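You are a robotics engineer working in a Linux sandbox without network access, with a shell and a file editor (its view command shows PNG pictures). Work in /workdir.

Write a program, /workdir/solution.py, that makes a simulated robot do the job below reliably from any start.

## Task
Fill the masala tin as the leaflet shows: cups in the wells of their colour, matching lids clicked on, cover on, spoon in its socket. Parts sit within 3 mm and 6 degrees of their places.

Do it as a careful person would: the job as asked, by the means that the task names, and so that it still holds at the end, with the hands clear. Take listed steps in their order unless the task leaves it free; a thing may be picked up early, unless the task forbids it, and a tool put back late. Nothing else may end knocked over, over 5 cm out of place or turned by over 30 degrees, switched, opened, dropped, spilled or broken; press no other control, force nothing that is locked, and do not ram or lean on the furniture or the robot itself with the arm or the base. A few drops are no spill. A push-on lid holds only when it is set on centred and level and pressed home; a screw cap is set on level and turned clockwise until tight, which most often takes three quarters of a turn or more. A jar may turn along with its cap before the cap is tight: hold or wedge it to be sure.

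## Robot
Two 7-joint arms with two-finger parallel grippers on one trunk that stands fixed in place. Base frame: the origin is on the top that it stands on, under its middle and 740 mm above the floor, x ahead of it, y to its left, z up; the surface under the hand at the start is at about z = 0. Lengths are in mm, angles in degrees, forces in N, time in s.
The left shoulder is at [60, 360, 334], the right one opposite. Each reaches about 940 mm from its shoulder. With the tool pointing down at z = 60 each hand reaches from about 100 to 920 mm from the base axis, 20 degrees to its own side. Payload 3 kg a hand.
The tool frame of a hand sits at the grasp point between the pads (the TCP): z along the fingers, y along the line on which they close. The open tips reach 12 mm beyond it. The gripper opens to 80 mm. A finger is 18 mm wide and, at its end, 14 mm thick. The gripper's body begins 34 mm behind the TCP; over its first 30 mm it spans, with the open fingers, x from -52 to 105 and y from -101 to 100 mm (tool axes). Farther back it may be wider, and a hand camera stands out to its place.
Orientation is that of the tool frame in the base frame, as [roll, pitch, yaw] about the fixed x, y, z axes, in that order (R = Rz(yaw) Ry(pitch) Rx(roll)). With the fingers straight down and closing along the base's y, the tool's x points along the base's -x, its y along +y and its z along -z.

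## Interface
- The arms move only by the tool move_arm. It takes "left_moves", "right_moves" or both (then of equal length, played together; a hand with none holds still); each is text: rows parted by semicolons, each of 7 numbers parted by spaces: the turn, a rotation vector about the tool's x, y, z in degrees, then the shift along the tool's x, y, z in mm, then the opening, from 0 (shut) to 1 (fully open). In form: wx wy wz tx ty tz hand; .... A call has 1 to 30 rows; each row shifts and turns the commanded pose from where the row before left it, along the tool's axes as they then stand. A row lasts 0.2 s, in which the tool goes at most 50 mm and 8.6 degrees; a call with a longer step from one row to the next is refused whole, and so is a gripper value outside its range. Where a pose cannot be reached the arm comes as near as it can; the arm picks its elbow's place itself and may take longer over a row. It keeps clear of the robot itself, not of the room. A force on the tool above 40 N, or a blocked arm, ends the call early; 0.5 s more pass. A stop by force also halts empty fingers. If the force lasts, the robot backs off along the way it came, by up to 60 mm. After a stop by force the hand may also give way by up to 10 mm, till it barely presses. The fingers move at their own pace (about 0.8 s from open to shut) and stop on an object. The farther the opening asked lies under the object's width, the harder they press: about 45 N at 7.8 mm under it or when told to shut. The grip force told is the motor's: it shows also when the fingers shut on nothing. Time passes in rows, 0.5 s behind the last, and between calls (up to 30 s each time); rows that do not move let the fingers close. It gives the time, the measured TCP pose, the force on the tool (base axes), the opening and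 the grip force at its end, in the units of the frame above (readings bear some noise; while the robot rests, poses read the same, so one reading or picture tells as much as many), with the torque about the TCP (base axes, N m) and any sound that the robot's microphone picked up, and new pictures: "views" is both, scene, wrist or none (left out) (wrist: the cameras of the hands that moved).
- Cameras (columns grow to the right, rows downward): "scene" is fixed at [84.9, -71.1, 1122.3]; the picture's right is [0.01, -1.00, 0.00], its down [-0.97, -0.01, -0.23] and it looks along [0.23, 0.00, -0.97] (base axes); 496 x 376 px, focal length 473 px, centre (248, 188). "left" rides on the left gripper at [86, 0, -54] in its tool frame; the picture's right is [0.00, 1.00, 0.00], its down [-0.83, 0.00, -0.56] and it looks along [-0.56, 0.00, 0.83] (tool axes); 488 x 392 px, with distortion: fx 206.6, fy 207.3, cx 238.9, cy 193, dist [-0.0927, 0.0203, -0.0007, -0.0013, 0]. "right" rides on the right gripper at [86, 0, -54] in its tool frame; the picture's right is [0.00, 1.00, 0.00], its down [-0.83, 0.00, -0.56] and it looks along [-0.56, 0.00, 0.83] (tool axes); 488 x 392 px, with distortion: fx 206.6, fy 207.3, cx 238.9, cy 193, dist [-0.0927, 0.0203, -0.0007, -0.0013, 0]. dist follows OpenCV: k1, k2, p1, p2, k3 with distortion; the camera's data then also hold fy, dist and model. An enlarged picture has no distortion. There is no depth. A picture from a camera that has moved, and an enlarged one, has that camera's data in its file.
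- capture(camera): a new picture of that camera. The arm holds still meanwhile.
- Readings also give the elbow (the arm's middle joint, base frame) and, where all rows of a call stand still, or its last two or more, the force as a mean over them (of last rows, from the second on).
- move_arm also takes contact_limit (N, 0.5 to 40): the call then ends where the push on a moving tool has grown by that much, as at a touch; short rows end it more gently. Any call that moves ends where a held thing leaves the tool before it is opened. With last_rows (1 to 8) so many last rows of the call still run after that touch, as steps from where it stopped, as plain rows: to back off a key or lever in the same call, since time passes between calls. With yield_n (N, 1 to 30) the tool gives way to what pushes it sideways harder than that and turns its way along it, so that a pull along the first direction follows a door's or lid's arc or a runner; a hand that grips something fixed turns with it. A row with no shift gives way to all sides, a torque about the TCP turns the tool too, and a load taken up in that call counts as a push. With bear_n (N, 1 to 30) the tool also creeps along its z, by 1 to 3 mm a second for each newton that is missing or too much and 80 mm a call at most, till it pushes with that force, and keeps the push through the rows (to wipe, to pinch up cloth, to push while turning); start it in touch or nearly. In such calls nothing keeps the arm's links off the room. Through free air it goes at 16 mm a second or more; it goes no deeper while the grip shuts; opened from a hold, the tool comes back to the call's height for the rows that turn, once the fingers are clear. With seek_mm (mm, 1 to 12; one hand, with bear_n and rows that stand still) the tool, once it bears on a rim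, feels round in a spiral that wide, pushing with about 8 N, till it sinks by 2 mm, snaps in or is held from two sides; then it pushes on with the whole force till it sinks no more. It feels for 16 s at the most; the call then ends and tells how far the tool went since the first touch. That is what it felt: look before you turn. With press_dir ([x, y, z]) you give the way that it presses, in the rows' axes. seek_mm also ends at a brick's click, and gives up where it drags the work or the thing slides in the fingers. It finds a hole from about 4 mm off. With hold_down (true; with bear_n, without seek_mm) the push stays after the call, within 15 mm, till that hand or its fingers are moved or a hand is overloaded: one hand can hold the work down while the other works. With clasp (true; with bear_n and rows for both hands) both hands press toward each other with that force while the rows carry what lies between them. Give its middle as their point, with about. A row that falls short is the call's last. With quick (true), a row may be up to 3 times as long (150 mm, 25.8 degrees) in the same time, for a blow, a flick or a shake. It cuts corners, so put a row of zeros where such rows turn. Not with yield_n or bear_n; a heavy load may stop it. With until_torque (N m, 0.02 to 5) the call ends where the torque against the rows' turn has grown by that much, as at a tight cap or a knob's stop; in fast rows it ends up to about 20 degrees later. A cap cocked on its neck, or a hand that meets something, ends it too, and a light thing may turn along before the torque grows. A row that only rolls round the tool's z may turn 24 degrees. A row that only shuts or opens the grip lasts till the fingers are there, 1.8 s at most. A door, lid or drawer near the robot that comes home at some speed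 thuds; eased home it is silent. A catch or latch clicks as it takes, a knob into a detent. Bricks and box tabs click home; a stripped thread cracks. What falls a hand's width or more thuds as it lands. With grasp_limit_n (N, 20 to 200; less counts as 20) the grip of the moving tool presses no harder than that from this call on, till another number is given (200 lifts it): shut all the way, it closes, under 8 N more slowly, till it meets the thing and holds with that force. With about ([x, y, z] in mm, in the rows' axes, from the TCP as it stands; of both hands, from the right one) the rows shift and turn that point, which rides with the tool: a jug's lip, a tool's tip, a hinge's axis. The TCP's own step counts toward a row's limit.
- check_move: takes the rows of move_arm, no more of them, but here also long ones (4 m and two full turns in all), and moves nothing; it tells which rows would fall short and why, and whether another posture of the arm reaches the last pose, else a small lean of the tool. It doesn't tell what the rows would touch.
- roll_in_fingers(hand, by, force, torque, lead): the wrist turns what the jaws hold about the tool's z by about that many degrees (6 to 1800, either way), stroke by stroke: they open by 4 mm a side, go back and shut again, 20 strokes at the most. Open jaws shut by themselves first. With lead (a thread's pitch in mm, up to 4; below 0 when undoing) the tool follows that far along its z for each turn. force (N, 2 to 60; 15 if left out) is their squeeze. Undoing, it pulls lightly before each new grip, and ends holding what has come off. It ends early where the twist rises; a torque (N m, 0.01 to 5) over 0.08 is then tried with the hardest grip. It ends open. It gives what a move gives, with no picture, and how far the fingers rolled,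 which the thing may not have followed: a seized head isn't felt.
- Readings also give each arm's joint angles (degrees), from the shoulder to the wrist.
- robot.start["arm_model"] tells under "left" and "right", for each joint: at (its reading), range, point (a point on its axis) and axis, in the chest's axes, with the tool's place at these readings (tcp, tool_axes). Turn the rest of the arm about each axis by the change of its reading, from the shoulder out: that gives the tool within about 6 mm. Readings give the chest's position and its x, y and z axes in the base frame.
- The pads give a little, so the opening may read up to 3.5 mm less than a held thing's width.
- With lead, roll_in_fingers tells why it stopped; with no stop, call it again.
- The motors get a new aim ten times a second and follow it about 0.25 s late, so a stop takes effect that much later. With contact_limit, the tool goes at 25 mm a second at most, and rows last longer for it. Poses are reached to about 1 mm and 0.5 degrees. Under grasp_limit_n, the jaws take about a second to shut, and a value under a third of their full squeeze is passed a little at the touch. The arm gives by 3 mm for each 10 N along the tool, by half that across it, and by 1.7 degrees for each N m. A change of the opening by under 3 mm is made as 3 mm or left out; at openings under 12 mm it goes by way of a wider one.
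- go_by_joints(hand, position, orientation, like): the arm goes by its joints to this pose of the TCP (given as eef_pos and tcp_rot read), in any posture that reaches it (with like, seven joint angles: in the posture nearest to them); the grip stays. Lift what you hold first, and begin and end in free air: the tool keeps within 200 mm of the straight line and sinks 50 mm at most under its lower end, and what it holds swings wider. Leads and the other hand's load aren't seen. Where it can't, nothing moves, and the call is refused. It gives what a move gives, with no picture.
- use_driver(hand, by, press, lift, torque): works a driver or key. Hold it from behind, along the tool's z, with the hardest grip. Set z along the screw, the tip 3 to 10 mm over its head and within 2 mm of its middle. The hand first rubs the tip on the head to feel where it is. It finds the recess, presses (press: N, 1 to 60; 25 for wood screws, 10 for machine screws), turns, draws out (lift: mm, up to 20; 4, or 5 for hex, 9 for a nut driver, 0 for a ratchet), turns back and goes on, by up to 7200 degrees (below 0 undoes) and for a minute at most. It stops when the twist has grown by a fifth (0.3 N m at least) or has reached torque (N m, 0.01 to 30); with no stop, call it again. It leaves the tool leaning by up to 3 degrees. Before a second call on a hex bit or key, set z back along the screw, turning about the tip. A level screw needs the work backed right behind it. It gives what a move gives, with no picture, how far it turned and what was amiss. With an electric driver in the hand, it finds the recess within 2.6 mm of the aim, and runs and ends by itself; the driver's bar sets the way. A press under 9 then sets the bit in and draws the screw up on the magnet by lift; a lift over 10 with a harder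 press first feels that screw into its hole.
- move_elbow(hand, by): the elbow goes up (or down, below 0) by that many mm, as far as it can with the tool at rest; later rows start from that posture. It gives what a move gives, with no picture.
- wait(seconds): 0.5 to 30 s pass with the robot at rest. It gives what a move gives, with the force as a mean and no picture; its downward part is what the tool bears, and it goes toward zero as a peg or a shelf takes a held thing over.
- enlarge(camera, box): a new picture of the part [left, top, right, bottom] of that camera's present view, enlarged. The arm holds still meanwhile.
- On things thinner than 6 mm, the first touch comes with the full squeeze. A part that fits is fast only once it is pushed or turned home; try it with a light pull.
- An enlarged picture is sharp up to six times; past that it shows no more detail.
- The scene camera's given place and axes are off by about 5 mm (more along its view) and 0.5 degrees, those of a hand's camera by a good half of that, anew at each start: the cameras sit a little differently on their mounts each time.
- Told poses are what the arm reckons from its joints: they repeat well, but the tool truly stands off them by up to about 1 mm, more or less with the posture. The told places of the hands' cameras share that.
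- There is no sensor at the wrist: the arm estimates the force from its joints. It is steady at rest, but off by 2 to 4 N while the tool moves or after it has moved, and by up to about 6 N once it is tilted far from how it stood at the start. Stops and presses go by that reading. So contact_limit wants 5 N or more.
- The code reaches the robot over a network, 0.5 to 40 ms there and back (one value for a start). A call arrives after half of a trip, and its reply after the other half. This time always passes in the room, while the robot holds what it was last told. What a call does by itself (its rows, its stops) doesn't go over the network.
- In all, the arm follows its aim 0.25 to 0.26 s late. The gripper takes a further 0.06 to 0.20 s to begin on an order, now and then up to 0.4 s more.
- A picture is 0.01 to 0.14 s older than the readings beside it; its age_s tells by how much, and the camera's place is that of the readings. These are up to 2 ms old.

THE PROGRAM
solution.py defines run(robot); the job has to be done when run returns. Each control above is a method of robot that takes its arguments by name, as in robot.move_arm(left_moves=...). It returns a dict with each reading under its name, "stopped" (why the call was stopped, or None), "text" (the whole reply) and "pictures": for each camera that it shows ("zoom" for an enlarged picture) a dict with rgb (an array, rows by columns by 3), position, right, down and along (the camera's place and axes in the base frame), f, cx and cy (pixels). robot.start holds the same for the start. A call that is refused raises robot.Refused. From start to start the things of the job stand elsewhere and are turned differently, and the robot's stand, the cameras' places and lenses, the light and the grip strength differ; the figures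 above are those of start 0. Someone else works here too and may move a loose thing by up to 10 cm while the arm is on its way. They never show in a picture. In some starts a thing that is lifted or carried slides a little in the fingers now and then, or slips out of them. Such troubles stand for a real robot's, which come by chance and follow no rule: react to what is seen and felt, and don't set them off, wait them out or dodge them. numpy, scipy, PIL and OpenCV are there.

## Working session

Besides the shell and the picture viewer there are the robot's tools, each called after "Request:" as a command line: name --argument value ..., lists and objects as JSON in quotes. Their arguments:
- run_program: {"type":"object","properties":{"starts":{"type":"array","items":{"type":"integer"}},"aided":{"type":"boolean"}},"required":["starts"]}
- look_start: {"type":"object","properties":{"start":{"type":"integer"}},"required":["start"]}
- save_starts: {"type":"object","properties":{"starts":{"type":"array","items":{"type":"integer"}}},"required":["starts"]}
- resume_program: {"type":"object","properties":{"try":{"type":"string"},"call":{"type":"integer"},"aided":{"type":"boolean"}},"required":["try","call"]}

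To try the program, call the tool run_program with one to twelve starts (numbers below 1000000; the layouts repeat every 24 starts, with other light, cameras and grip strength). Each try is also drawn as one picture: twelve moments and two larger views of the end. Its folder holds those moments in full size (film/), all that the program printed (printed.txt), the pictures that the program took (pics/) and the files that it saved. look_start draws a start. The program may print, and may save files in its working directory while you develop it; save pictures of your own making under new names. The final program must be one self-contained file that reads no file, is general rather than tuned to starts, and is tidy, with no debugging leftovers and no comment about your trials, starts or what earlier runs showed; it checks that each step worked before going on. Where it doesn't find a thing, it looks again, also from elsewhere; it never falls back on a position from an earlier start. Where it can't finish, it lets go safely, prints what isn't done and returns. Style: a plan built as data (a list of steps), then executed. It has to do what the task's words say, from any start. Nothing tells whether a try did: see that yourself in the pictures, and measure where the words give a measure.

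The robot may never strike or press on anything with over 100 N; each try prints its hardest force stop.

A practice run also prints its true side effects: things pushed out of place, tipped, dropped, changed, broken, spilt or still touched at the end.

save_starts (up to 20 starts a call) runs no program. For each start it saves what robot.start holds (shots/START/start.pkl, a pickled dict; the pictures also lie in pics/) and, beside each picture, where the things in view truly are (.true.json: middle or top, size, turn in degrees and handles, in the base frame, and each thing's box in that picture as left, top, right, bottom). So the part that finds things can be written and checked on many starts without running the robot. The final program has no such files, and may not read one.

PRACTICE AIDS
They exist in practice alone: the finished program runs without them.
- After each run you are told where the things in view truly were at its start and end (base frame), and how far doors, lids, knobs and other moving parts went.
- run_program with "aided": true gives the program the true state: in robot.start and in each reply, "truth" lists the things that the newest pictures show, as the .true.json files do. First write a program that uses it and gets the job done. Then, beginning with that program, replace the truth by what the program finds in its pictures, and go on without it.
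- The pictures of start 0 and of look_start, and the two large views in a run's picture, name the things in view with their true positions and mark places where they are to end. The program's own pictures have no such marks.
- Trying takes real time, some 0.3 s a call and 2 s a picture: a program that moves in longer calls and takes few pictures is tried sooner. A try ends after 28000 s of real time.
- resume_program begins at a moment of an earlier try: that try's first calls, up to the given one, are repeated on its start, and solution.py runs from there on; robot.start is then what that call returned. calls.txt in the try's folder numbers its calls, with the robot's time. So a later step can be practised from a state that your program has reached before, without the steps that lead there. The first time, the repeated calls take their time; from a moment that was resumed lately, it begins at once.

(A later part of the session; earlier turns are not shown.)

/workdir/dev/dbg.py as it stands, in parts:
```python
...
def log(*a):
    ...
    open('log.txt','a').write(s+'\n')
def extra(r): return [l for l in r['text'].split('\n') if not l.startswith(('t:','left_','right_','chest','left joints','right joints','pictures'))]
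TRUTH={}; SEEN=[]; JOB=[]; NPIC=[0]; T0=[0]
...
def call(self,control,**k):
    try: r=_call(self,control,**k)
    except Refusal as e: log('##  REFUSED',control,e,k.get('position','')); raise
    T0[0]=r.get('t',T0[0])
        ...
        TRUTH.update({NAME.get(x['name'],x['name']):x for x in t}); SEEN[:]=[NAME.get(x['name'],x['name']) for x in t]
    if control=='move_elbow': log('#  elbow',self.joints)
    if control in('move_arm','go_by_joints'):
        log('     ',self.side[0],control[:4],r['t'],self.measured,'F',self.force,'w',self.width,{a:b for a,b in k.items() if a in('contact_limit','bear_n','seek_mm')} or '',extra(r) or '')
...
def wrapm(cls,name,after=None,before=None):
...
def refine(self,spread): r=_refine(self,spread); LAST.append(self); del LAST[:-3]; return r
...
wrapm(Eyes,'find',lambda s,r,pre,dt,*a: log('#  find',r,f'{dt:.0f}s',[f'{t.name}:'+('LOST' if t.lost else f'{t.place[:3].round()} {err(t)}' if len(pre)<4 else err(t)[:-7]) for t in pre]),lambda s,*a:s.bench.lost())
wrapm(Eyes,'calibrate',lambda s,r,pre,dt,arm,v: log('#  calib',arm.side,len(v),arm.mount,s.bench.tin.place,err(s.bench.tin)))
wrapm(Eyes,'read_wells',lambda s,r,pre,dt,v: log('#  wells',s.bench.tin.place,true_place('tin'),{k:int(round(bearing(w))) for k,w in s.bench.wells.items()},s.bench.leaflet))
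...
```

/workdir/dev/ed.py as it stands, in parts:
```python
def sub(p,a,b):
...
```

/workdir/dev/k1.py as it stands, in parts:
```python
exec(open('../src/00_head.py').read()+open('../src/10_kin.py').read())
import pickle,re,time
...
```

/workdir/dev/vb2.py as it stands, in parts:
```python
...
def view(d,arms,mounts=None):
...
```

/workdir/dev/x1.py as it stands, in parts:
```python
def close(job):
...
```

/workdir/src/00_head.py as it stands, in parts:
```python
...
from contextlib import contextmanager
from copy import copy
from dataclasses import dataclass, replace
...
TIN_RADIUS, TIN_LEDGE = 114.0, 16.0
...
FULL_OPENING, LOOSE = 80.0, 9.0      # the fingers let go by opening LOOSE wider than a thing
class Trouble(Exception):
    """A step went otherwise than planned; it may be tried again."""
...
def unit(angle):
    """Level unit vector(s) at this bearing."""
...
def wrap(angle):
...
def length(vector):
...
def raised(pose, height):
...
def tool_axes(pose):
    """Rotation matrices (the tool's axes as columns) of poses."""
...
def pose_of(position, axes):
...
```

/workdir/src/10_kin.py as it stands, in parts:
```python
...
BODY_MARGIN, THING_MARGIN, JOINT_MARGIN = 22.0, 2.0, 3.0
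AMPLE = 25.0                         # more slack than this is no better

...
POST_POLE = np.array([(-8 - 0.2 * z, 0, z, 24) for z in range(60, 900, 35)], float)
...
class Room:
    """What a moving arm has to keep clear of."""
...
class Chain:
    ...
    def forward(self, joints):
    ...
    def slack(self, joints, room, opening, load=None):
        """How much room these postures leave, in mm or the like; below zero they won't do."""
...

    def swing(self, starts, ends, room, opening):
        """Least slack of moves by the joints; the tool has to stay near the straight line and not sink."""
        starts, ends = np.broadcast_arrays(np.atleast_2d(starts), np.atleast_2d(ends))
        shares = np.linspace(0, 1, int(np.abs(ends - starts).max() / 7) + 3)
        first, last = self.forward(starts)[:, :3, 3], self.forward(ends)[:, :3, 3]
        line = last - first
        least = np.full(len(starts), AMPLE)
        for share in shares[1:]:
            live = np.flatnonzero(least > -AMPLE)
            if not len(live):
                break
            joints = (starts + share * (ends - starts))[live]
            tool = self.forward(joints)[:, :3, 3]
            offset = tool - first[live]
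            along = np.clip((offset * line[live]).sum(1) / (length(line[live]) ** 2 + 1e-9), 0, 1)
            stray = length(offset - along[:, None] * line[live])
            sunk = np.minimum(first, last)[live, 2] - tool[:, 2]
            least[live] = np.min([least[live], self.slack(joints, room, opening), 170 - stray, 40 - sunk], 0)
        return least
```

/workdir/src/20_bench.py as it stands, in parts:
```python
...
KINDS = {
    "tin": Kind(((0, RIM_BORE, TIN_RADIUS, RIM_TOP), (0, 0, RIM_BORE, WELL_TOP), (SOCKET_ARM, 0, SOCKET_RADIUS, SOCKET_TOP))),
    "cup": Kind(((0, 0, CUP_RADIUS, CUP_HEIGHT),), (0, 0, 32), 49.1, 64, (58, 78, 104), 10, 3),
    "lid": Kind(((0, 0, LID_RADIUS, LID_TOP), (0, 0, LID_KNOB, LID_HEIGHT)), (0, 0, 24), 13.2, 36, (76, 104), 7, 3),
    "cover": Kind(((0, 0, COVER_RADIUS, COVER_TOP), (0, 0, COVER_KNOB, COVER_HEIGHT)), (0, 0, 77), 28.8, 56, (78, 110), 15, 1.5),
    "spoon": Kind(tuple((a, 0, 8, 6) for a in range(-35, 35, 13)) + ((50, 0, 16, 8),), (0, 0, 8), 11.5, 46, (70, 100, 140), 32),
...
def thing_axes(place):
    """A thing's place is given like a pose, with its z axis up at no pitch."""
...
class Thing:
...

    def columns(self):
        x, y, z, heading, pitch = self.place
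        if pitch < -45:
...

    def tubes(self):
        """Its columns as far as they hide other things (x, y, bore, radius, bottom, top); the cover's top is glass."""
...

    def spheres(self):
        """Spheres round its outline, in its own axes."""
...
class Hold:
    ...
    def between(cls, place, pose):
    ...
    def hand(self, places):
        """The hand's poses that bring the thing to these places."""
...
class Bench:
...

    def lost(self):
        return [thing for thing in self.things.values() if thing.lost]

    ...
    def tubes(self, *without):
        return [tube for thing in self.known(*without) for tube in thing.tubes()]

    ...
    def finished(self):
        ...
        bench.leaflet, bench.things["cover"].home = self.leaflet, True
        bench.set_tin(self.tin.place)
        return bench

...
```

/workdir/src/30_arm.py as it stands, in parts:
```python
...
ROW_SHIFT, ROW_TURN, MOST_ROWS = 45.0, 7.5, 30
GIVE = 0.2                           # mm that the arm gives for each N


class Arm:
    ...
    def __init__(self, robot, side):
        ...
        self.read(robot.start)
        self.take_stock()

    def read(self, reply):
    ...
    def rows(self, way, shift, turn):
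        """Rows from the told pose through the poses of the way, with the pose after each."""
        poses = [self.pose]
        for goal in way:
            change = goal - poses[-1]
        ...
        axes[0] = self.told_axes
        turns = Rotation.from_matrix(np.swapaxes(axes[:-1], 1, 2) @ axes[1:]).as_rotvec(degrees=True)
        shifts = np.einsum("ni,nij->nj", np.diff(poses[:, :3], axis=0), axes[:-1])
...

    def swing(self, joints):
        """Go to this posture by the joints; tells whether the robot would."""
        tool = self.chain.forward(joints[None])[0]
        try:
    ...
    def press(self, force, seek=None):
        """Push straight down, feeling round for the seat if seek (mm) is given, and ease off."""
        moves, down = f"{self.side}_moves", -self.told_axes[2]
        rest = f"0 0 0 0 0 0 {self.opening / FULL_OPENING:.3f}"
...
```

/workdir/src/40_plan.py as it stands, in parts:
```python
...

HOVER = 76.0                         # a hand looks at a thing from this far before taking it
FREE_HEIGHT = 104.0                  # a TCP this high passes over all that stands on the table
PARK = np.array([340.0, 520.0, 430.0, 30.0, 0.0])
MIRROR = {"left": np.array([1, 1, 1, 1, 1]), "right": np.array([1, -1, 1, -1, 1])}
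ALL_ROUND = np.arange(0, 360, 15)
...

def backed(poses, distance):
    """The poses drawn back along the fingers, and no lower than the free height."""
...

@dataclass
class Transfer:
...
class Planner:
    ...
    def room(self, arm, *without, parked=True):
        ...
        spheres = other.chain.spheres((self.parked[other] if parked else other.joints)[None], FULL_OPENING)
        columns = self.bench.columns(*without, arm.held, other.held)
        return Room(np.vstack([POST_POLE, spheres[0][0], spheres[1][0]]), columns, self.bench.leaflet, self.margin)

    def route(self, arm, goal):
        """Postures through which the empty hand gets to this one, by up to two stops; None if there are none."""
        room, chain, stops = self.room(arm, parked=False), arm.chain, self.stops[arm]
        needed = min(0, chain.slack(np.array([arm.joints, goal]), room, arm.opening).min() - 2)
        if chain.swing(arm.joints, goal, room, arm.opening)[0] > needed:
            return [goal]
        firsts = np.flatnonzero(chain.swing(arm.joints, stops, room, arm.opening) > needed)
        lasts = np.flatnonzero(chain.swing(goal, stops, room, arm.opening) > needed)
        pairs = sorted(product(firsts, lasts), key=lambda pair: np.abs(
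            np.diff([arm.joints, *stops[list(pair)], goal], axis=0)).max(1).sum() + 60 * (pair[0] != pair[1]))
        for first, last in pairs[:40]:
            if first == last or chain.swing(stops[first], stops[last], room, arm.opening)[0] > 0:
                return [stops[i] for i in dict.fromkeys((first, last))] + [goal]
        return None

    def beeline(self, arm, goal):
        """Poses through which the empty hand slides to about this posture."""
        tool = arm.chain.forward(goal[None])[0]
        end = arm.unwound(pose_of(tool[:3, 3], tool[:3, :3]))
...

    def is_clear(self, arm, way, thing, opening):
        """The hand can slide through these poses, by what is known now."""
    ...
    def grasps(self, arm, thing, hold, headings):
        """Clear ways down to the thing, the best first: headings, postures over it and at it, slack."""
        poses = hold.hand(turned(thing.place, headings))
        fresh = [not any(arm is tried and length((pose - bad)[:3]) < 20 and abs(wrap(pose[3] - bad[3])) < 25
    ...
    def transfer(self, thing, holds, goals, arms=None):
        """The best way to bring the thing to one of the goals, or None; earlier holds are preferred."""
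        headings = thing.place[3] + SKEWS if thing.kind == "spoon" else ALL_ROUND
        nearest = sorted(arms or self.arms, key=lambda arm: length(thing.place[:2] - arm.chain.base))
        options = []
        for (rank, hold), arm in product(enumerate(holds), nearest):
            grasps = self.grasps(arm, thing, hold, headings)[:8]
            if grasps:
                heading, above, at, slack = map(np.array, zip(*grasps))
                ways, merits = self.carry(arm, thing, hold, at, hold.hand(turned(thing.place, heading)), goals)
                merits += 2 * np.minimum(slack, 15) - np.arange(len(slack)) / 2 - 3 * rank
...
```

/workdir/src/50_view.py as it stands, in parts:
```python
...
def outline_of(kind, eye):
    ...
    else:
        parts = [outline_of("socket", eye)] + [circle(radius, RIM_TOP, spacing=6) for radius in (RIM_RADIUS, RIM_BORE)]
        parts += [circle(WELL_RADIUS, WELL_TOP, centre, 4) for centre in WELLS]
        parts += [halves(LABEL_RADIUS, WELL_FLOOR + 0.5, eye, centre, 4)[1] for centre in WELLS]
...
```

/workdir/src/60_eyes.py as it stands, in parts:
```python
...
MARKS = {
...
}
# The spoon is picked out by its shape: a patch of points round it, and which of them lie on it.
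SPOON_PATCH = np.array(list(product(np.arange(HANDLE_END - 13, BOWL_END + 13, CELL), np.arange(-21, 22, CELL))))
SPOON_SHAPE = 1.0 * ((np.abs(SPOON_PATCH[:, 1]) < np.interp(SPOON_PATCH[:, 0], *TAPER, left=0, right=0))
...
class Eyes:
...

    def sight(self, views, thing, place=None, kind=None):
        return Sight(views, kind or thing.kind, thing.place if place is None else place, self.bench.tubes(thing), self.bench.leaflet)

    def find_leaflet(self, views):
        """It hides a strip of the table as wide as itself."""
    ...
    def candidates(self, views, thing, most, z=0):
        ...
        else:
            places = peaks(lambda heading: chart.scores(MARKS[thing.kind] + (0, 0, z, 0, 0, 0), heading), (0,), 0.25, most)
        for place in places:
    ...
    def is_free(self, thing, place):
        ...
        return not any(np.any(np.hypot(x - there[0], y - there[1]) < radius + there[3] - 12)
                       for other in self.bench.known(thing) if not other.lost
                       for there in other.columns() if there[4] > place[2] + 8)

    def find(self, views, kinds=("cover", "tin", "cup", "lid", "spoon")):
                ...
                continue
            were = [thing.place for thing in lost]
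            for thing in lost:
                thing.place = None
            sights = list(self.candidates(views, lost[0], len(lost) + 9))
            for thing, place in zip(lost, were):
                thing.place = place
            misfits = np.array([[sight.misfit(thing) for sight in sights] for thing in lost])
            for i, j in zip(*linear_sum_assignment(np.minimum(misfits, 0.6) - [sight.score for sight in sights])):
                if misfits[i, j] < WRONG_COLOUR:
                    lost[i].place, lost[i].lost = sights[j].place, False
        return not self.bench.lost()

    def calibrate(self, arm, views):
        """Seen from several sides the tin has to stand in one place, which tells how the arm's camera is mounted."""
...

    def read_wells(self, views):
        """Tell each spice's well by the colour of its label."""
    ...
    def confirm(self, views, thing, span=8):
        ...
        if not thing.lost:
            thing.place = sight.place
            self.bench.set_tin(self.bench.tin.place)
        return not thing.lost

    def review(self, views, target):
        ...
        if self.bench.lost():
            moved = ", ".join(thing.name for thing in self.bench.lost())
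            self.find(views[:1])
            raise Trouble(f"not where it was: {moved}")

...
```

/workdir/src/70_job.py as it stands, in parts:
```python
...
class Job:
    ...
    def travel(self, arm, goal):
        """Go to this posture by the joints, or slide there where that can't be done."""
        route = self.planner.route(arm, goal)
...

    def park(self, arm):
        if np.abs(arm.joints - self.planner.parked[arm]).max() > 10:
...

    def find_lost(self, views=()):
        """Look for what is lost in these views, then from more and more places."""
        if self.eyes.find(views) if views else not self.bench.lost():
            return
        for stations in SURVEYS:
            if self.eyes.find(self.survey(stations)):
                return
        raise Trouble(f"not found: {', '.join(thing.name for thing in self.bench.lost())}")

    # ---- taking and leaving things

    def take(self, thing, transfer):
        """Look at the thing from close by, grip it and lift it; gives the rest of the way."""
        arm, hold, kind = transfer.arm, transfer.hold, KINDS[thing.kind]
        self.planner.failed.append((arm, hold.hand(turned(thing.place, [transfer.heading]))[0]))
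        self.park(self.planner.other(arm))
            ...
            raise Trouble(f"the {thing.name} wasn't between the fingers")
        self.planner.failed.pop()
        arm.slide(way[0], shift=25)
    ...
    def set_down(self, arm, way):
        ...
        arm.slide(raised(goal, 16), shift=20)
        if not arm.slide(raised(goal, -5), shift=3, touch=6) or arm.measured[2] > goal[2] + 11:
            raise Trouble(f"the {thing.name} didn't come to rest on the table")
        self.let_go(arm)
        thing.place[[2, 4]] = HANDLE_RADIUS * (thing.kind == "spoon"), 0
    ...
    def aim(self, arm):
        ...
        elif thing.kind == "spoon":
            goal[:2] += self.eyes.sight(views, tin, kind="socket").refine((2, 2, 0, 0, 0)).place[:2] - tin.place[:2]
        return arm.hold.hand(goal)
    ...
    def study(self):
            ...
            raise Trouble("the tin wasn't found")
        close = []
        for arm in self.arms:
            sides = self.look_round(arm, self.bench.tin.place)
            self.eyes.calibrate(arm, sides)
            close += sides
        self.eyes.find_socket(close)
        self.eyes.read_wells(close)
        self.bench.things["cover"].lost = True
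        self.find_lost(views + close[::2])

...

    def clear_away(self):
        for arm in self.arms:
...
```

View /workdir/v/a.png

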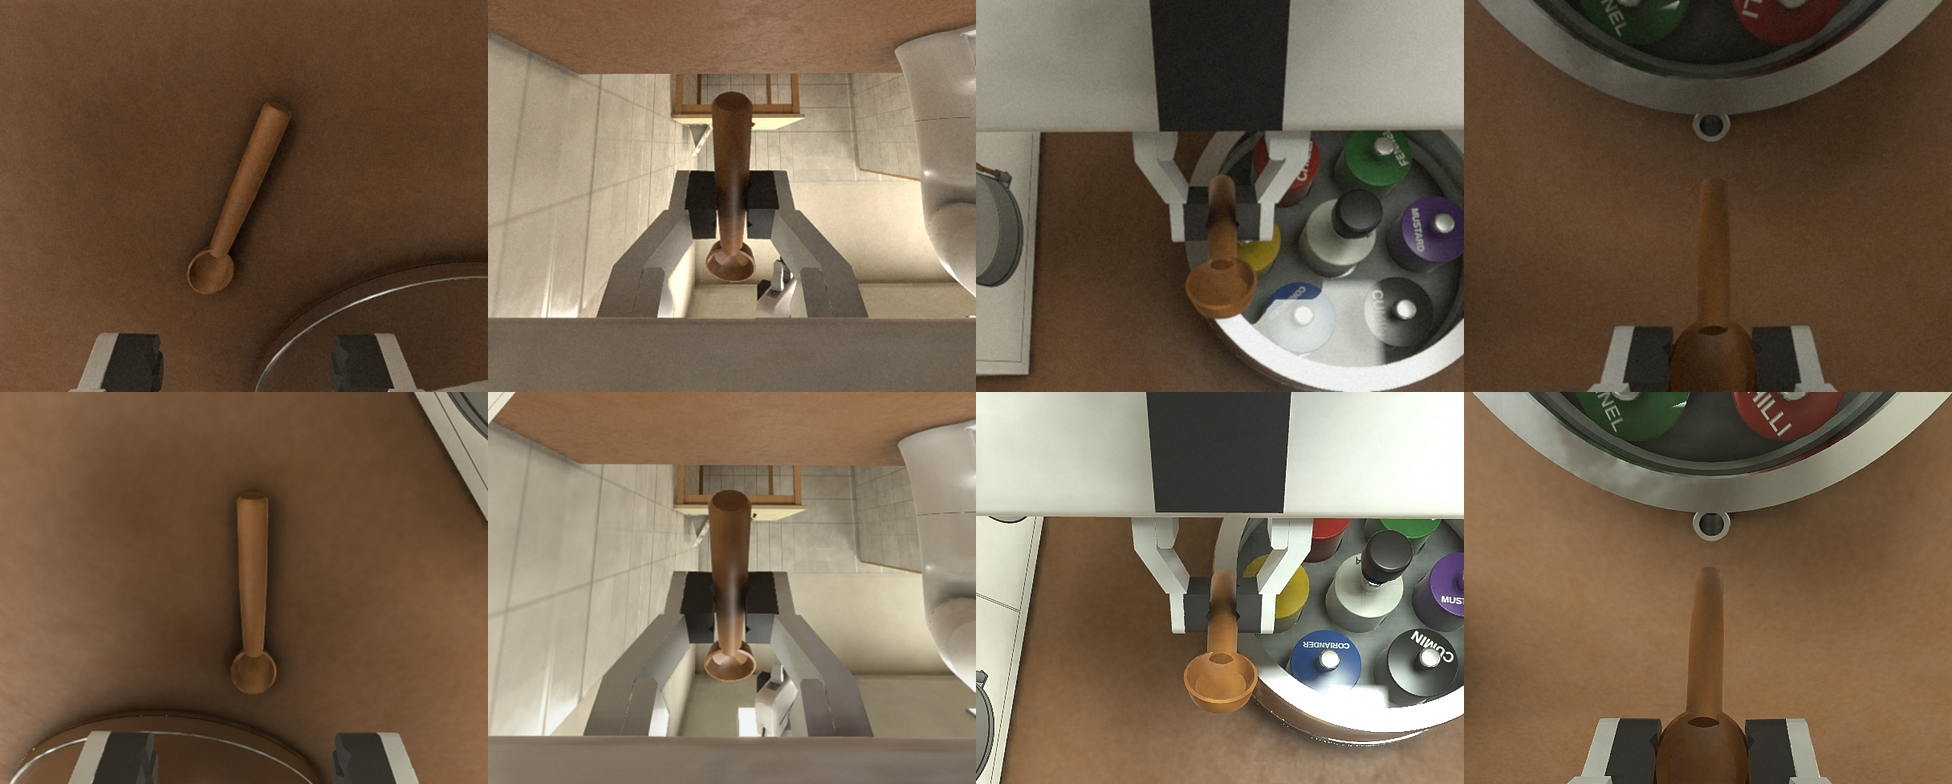

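```bash
cd /workdir/dev; cp -r ../src /tmp/src_020; cat > /tmp/e.py <<'EOF'
from ed import *
# ---- kinematics
between('src/10_kin.py','    def swing(self, starts, ends, room, opening):',None,'''    def swing(self, starts, ends, room, opening):
        """Least slack of moves by the joints; the tool also has to stay above all that stands on the table."""
        starts, ends = np.broadcast_arrays(np.atleast_2d(starts), np.atleast_2d(ends))
        floor = np.minimum(self.forward(starts)[:, 2, 3], FREE_HEIGHT) - 12
        least = np.full(len(starts), AMPLE)
        for share in np.linspace(0, 1, int(np.abs(ends - starts).max() / 6) + 3)[1:]:
            live = np.flatnonzero(least > -AMPLE)
            if len(live):
                joints = (starts + share * (ends - starts))[live]
                aloft = 2.5 * (self.forward(joints)[:, 2, 3] - floor[live])
                least[live] = np.min([least[live], self.slack(joints, room, opening), aloft], 0)
        return least

    def is_direct(self, start, end):
        """Moved by the joints, the tool stays near the straight line and hardly sinks."""
        tool = self.forward(np.linspace(start, end, 25))[:, :3, 3]
        offset, line = tool - tool[0], tool[-1] - tool[0]
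        along = np.clip(offset @ line / (line @ line + 1e-9), 0, 1)
        return length(offset - np.outer(along, line)).max() < 170 and tool[:, 2].min() > tool[[0, -1], 2].min() - 35


''')
sub('src/10_kin.py','AMPLE = 25.0 ','FREE_HEIGHT = 104.0                  # a TCP this high passes over all that stands on the table\nAMPLE = 25.0 ')
sub('src/40_plan.py','FREE_HEIGHT = 104.0                  # a TCP this high passes over all that stands on the table\n','')
# ---- arm
sub('src/30_arm.py','GIVE = 0.2                           # mm that the arm gives for each N\n','')
between('src/30_arm.py','        poses = [self.pose]\n','        turns = Rotation','''        askew = Rotation.from_matrix(tool_axes(self.pose).T @ self.told_axes).as_rotvec(degrees=True)
        squaring = np.linspace(1, 0, int(length(askew) / turn + 0.9) + 1)
        poses = [self.pose] * len(squaring)
        for goal in way:
            change = goal - poses[-1]
            count = int(max(length(change[:3]) / shift, np.abs(change[3:]).sum() / turn)) + 1
            poses += list(poses[-1] + np.outer(np.arange(1, count + 1) / count, change))
        poses = np.array(poses)
        axes = tool_axes(poses)
        axes[:len(squaring)] @= Rotation.from_rotvec(np.outer(squaring, askew), degrees=True).as_matrix()
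''')
sub('src/30_arm.py','axes[:len(squaring)] @= Rotation','axes[:len(squaring)] = axes[0] @ Rotation')
between('src/30_arm.py','    def swing(self, joints):','        tool = self.chain.forward','''    def swing(self, goal):
        """Go to this posture by the joints, in as few calls as the robot takes; where it takes none, slide."""
        path = list(np.linspace(self.joints, goal, int(np.abs(goal - self.joints).max() / 12) + 2)[1:])
        while path:
            count = len(path)
            while count and not (self.chain.is_direct(self.joints, path[count - 1]) and self.go_by_joints(path[count - 1])):
                count = count * 2 // 3
            if not count:
                tool = self.chain.forward(path[0][None])[0]
                self.slide(self.unwound(pose_of(tool[:3, 3], tool[:3, :3])))
            del path[:count or 1]

    def go_by_joints(self, joints):
''')
between('src/30_arm.py','        moves, down = f"{self.side}_moves"','        self.take_stock()\n        self.check_grip()','''        def bear(force, rows, **options):
            options[f"{self.side}_moves"] = ";".join([f"0 0 0 0 0 0 {self.opening / FULL_OPENING:.3f}"] * rows)
            self.call("move_arm", bear_n=force, press_dir=(-self.told_axes[2]).tolist(), **options)

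        bear(force, 2, seek_mm=seek) if seek else bear(force, 10)
        if self.force[2] > 6:
            bear(2, 4)
''')
sub('src/30_arm.py','''        bear(force, 2, seek_mm=seek) if seek else bear(force, 10)
''','''        if seek:
            bear(force, 2, seek_mm=seek)
        else:
            bear(force, 10)
''')
# ---- planner
sub('src/40_plan.py','[340.0, 520.0, 430.0, 30.0, 0.0]','[340.0, 500.0, 600.0, 25.0, 0.0]')
sub('src/40_plan.py','''        columns = self.bench.columns(*without, arm.held, other.held)
        return Room(np.vstack([POST_POLE, spheres[0][0], spheres[1][0]]), columns, self.bench.leaflet, self.margin)''','''        robot = np.vstack([POST_POLE, np.hstack(spheres)[0] + (0, 0, 0, SHY)])
        return Room(robot, self.bench.columns(*without, arm.held, other.held), self.bench.leaflet, self.margin)''')
sub('src/40_plan.py','MIRROR = {','SHY = 10.0                           # the robot keeps its arms this much farther apart than from itself\nMIRROR = {')
between('src/40_plan.py','    def route(self, arm, goal):','    def is_clear','''    def route(self, arm, goal):
        """Postures through which the empty hand gets to this one, by up to two stops."""
        chain, stops = arm.chain, self.stops[arm]
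        for margin in (self.margin, -BODY_MARGIN):          # at a pinch, leave it to the robot to keep clear of itself
            room = replace(self.room(arm, parked=False), margin=margin)
            needed = min(0, chain.slack(np.array([arm.joints, goal]), room, arm.opening).min() - 2)
            if chain.swing(arm.joints, goal, room, arm.opening)[0] > needed:
                return [goal]
            firsts = np.flatnonzero(chain.swing(arm.joints, stops, room, arm.opening) > needed)
            lasts = np.flatnonzero(chain.swing(goal, stops, room, arm.opening) > needed)
            pairs = sorted(product(firsts, lasts), key=lambda pair: np.abs(
                np.diff([arm.joints, *stops[list(pair)], goal], axis=0)).max(1).sum() + 60 * (pair[0] != pair[1]))
            for first, last in pairs[:40]:
                if first == last or chain.swing(stops[first], stops[last], room, arm.opening)[0] > 0:
                    return [stops[i] for i in dict.fromkeys((first, last))] + [goal]
        raise Trouble(f"no clear way for the {arm.side} arm")

''')
sub('src/40_plan.py','poses = hold.hand(turned(thing.place, headings))','poses = hold.hand(thing.facing(headings))')
sub('src/40_plan.py','''        headings = thing.place[3] + SKEWS if thing.kind == "spoon" else ALL_ROUND
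''','''        turns = SKEWS if thing.kind == "spoon" else ALL_ROUND[np.abs(thing.place[4] * unit(ALL_ROUND)[:, 1]) < 10]
''')
sub('src/40_plan.py','self.grasps(arm, thing, hold, headings)[:8]','self.grasps(arm, thing, hold, thing.place[3] + turns)[:8]')
sub('src/40_plan.py','hold.hand(turned(thing.place, heading)), goals)','hold.hand(thing.facing(heading)), goals)')
# ---- bench
between('src/20_bench.py','    def columns(self):\n        x, y, z','    def tubes(self):','''    def facing(self, headings):
        """The places that it counts as having when taken at these headings; of a slant, the part along each is kept."""
        places = turned(self.place, headings)
        places[:, 4] *= unit(places[:, 3] - self.place[3])[:, 0]
        places[:, :3] = self.middle - thing_axes(places) @ KINDS[self.kind].grip
        return places

    def columns(self):
        axes = thing_axes(self.place)
        return [(*(self.place[:2] + axes[:2] @ (along, 0, top / 2)), bore, radius,
                 self.place[2] + axes[2] @ (along, 0, top) + radius * abs(axes[2, 0]))
                for along, bore, radius, top in KINDS[self.kind].columns]

''')
sub('src/20_bench.py','''    def lost(self):
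''','''    def trusted(self, *without):
        return [thing for thing in self.known(*without) if not (self.tin if thing.home else thing).lost]

    def lost(self):
''')
sub('src/20_bench.py','return [tube for thing in self.known(*without) for tube in thing.tubes()]','return [tube for thing in self.trusted(*without) for tube in thing.tubes()]')
between('src/20_bench.py','        bench.set_tin(self.tin.place)\n        return bench',None,'''        bench.put(bench.tin, self.tin.place)
        return bench

    def with_tin(self, place):
        bench = deepcopy(self)
        bench.put(bench.tin, place)
        return bench

    def put(self, thing, place):
        """Note a thing's place; what the tin holds goes with it."""
        thing.place, thing.lost = place, False
        for part in self.things.values():
            if part.home:
                part.place = self.home(part)


''')
sub('src/00_head.py','from copy import copy','from copy import copy, deepcopy')
# ---- outlines
sub('src/50_view.py','''    else:
        parts = [outline_of("socket", eye)]''','''    elif kind == "closed tin":
        parts = [outline_of("tin", eye), outline_of("cover", eye - (0, 0, TIN_LEDGE)) + (0, 0, TIN_LEDGE, 0, 0, 0)]
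    else:
        parts = [outline_of("socket", eye)]''')
sub('src/60_eyes.py','''}
# The spoon''','''}
MARKS["closed tin"] = MARKS["cover"] + (0, 0, TIN_LEDGE, 0, 0, 0)
# The spoon''')
between('src/60_eyes.py','    def sight(self, views, thing','    def find_leaflet','''    def shape(self, thing):
        return "closed tin" if thing.kind == "tin" and self.bench.things["cover"].home else thing.kind

    def sight(self, views, thing, place=None, shape=None):
        place = thing.place if place is None else place
        bench = self.bench.with_tin(place) if thing.kind == "tin" else self.bench
        return Sight(views, shape or self.shape(thing), place, bench.tubes(bench.things[thing.name]), bench.leaflet)

''')
sub('src/60_eyes.py','MARKS[thing.kind] + (0, 0, z, 0, 0, 0), heading), (0,), 0.25, most)','MARKS[self.shape(thing)] + (0, 0, z, 0, 0, 0), heading),\n                           (0 if thing.place is None else thing.place[3],), 0.25, most)')
sub('src/60_eyes.py','''for other in self.bench.known(thing) if not other.lost
                       for there in other.columns() if there[4] > place[2] + 8)''','''for other in self.bench.trusted(thing) for there in other.columns() if there[4] > place[2] + 8)''')
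between('src/60_eyes.py','            were = [thing.place','            misfits =','''            sights = list(self.candidates(views, lost[0], len(lost) + 9))
''')
sub('src/60_eyes.py','lost[i].place, lost[i].lost = sights[j].place, False','self.bench.put(lost[i], sights[j].place)')
between('src/60_eyes.py','    def calibrate(self, arm, views):','    def read_wells','''    def calibrate(self, views):
        """Seen from several sides the tin has to stand in one place, which tells how the cameras are mounted."""
        tin = self.bench.tin
        sights = {view: self.sight([view], tin).search((9, 9, 9, 4, 0)).refine((10, 10, 10, 5, 0)) for view in views}
        good = [view for view in views if sights[view].score > DOUBTFUL]
        while len(good) >= 3:
            # The unknowns are each camera's shift, which is drawn toward zero, and the tin's x and y.
            rates = np.vstack([np.hstack([-view.axes.T * (view.arm is arm) for arm in self.arms] + [np.eye(3, 2)]) for view in good])
            seen = np.hstack([sights[view].place[:3] for view in good])
            solution = np.linalg.lstsq(np.vstack([rates, 0.1 * np.eye(6, 8)]), np.r_[seen, np.zeros(6)], rcond=None)[0]
            errors = length((rates @ solution - seen).reshape(-1, 3))
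            if errors.max() < 2.5:
                for arm, shift in zip(self.arms, solution[:6].reshape(2, 3)):
                    arm.mount = arm.mount + shift
                self.bench.put(tin, np.r_[solution[6:], 0, np.median([sights[view].place[3] for view in good]), 0])
                return
            del good[errors.argmax()]
        tin.lost = True
        raise Trouble("the tin isn't where it was")

    def find_socket(self, views):
        """The wells repeat every sixth of a turn; the socket tells which way the tin faces."""
        tin = self.bench.tin
        self.bench.put(tin, max(turned(tin.place, tin.place[3] + np.arange(0, 360, 60)),
                                key=lambda place: self.sight(views, tin, place, "socket").search((3, 3, 0, 0, 0)).score))

''')
sub('src/60_eyes.py','''            thing.place = sight.place
            self.bench.set_tin(self.bench.tin.place)
''','''            self.bench.put(thing, sight.place)
''')
sub('src/70_job.py','tin, kind="socket")','tin, shape="socket")')
# ---- job
between('src/70_job.py','        """Go to this posture by the joints, or slide','    def park','''        for posture in self.planner.route(arm, goal):
            arm.swing(posture)

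''')
between('src/70_job.py','        self.planner.failed.append(','        self.planner.failed.pop()','''        self.planner.failed.append((arm, hold.hand(thing.facing([transfer.heading]))[0]))
        self.park(self.planner.other(arm))
        arm.fingers(kind.opening)
        self.go(arm, transfer.posture)
        self.eyes.review(self.eyes.look_closely(arm, thing.middle, kind.zoom), thing)

        grasp, way = arm.unwound(hold.hand(thing.facing([transfer.heading]))[0]), arm.unwound(transfer.way)
        way[0, [0, 1, 3, 4]] = grasp[[0, 1, 3, 4]]
        descent = [backed(grasp, HOVER), grasp]
        if not self.planner.is_clear(arm, descent, thing, kind.opening) or not arm.in_reach([*descent, *way[:-1]]):
            raise Trouble(f"no room to take the {thing.name} that way")
        arm.slide(descent[0])
        arm.way_out = descent[0]
        self.approach(arm, thing, backed(grasp, LAST_LOOK, 0))
        if not self.eyes.confirm([self.eyes.look(arm)], thing, 5):
            raise Trouble(f"the {thing.name} isn't where it was")
        place = thing.facing([transfer.heading])[0]
        self.approach(arm, thing, arm.unwound(hold.hand(place)))
        if thing.kind == "spoon" and abs(wrap(place[3] - thing.place[3])) > 8:      # turn it into line, and let it settle
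            arm.fingers(0)
            arm.fingers(kind.width + LOOSE)
        if not arm.grip(thing, place, kind.width):
            thing.lost = True
            raise Trouble(f"the {thing.name} wasn't between the fingers")
''')
sub('src/70_job.py','''    def take(self, thing, transfer):''','''    def approach(self, arm, thing, pose):
        if arm.slide(pose, touch=TOUCH):
            thing.lost = True
            raise Trouble(f"the hand met something over the {thing.name}")

    def take(self, thing, transfer):''')
between('src/40_plan.py','def backed(poses, distance):','@dataclass','''def backed(poses, distance, lowest=FREE_HEIGHT):
    """The poses drawn back along the fingers."""
    poses = poses - distance * np.concatenate([tool_axes(poses)[..., 2], np.zeros(poses.shape[:-1] + (2,))], -1)
    return raised(poses, np.maximum(lowest - poses[..., 2], 0))


''')
sub('src/40_plan.py','HOVER = 76.0                         # a hand looks at a thing from this far before taking it','HOVER, LAST_LOOK = 76.0, 30.0        # a hand looks at a thing from this far before taking it')
sub('src/70_job.py','''        if not arm.slide(raised(goal, -5), shift=3, touch=6) or arm.measured[2] > goal[2] + 11:
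''','''        arm.slide(raised(goal, -5), shift=3, touch=6)
        if arm.measured[2] > goal[2] + 11:
''')
sub('src/70_job.py','''        close = []
        for arm in self.arms:
            sides = self.look_round(arm, self.bench.tin.place)
            self.eyes.calibrate(arm, sides)
            close += sides
        self.eyes.find_socket(close)
''','''        close = self.study_tin()
''')
sub('src/70_job.py','''    def find_lost(self, views=()):
        """Look for what is lost in these views, then from more and more places."""
        if self.eyes.find(views) if views else not self.bench.lost():
            return
        for stations in SURVEYS:
            if self.eyes.find(self.survey(stations)):
                return
        raise Trouble(f"not found: {', '.join(thing.name for thing in self.bench.lost())}")
''','''    def study_tin(self):
        """Look at the tin from all sides with both cameras; gives those views."""
        views = [view for arm in self.arms for view in self.look_round(arm, self.bench.tin.place)]
        self.eyes.calibrate(views)
        self.eyes.find_socket(views)
        return views

    def find_lost(self):
        """Look for what is lost, from more and more places."""
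        for stations in SURVEYS:
            lost = self.bench.lost()
            if lost:
                self.eyes.find(self.survey(stations))
            if self.bench.tin in lost and not self.bench.tin.lost:
                self.study_tin()
        if self.bench.lost():
            raise Trouble(f"not found: {', '.join(thing.name for thing in self.bench.lost())}")
''')
sub('src/70_job.py','self.find_lost(views + close[::2])','self.eyes.find(views + close[::2])\n        self.find_lost()')
between('src/70_job.py','        self.bench.set_tin(self.bench.tin.place)\n','    def clear_away','''        self.bench.put(thing, self.bench.home(thing))
        if thing.kind != "spoon" and not self.is_home([self.eyes.look(arm)], thing):
            views = self.look_round(arm, thing.place)
            if not (self.eyes.confirm(views, self.bench.tin, 12) and self.is_home(views, thing)):
                thing.home, thing.lost = False, True
                raise Trouble(f"the {name} doesn't sit right")

''')
sub('src/60_eyes.py','''            moved = ", ".join(thing.name for thing in self.bench.lost())
            self.find(views[:1])
            raise Trouble(f"not where it was: {moved}")''','''            raise Trouble(f"not where it was: {', '.join(thing.name for thing in self.bench.lost())}")''')
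sub('dev/dbg.py',"wrapm(Eyes,'calibrate',lambda s,r,pre,dt,arm,v: log('#  calib',arm.side,len(v),arm.mount,","wrapm(Eyes,'calibrate',lambda s,r,pre,dt,v: log('#  calib',len(v),[a.mount.round(1).tolist() for a in s.arms],")
sub('dev/dbg.py',"    if control=='move_elbow': log('#  elbow',self.joints)\n","")
sub('dev/dbg.py',"except Refusal as e: log('##  REFUSED',control,e,k.get('position',''))","except Refusal as e: log('   refused' if control=='go_by_joints' else '##  REFUSED',control,str(e)[-40:],np.array(k.get('position',0)))")
sub('dev/dbg.py',"'left joints','right joints','pictures'","'left joints','right joints','pictures','stops so far'")
EOF
PYTHONPATH=. python3 /tmp/e.py && ./mk.sh dev/dbg.py; grep -n 'set_tin' ../src/*.py *.py | cut -c1-140; cat p1.py; python3 -m pyflakes ../solution.py | head
```

```text
aid.py:40:                b.set_tin(np.r_[c-14.5*unit(t['yaw']),0,t['yaw'],0])
c4.py:9:        b.set_tin(b.tin.place); others=[u for n in d['home'] for u in tube(b.things[n])]+tube(b.tin)[:1]; out=[]; res=[]
from vb2 import *
from lay import layout
np.set_printoptions(suppress=True,linewidth=200,precision=0)
ANG={'masala': 0, 'fennel': -30, 'chilli': 30, 'turmeric': 90, 'coriander': 150, 'cumin': -150, 'mustard': -90}
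def setup(s):
    arms=arms_of(s); b=Bench(); T=layout(s)
    for n,t in T.items():
        c=np.array(t['centre'][:2])
        if n=='masala tin base': b.tin.place=np.r_[c-14.5*unit(t['yaw']),0,t['yaw'],0]
        elif n=='masala tin cover': b.things['cover'].place=np.r_[c,0,0,0]
        elif n=='spice spoon': b.things['spoon'].place=np.r_[c-12.5*unit(-90),6,-90,0]
        elif n!='leaflet': b.things[n].place=np.r_[c,0,0,0]
    for t in b.things.values(): t.lost=False
    b.wells={k:69*unit(a)*(k!='masala') for k,a in ANG.items()}
    b.leaflet=Leaflet(np.array([618,b.tin.place[1]]),90,225); P=Planner(arms,b)
    for a in arms: a.joints=P.parked[a]
    return arms,b,P
def rt(P,tr,t):
    tr.arm.opening=KINDS[t.kind].opening
    return len(P.route(tr.arm,tr.posture) or []) or 'X'
if __name__=='__main__':
  for s in map(int,sys.argv[1:]):
    arms,b,P=setup(s); out=[]; t0=time.time()
    for n in [x+' cup' for x in LEAFLET_CUPS]+[x+' lid' for x in LEAFLET_LIDS]+['cover']:
        t=b.things[n]
        if t.place is None: t.home=True; t.place=b.home(t); continue
        tr=P.homeward(t)
        if tr is None:
            tr=P.aside(t)
            out.append(f'<{t.kind}{t.place[:2]}:'+('NONE>' if tr is None else f'{tr.hold.lean}{tr.arm.side[0]} m{tr.merit:.0f}/{rt(P,tr,t)}>'))
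        else:
            r=rt(P,tr,t); out.append(f'{tr.merit:.0f}/{r}' if tr.merit<25 or r=='X' else '.')
        t.home=True; t.place=b.home(t)
    print(s,f'{time.time()-t0:.0f}s',' '.join(out),flush=True)
python3.13: No module named pyflakes
```

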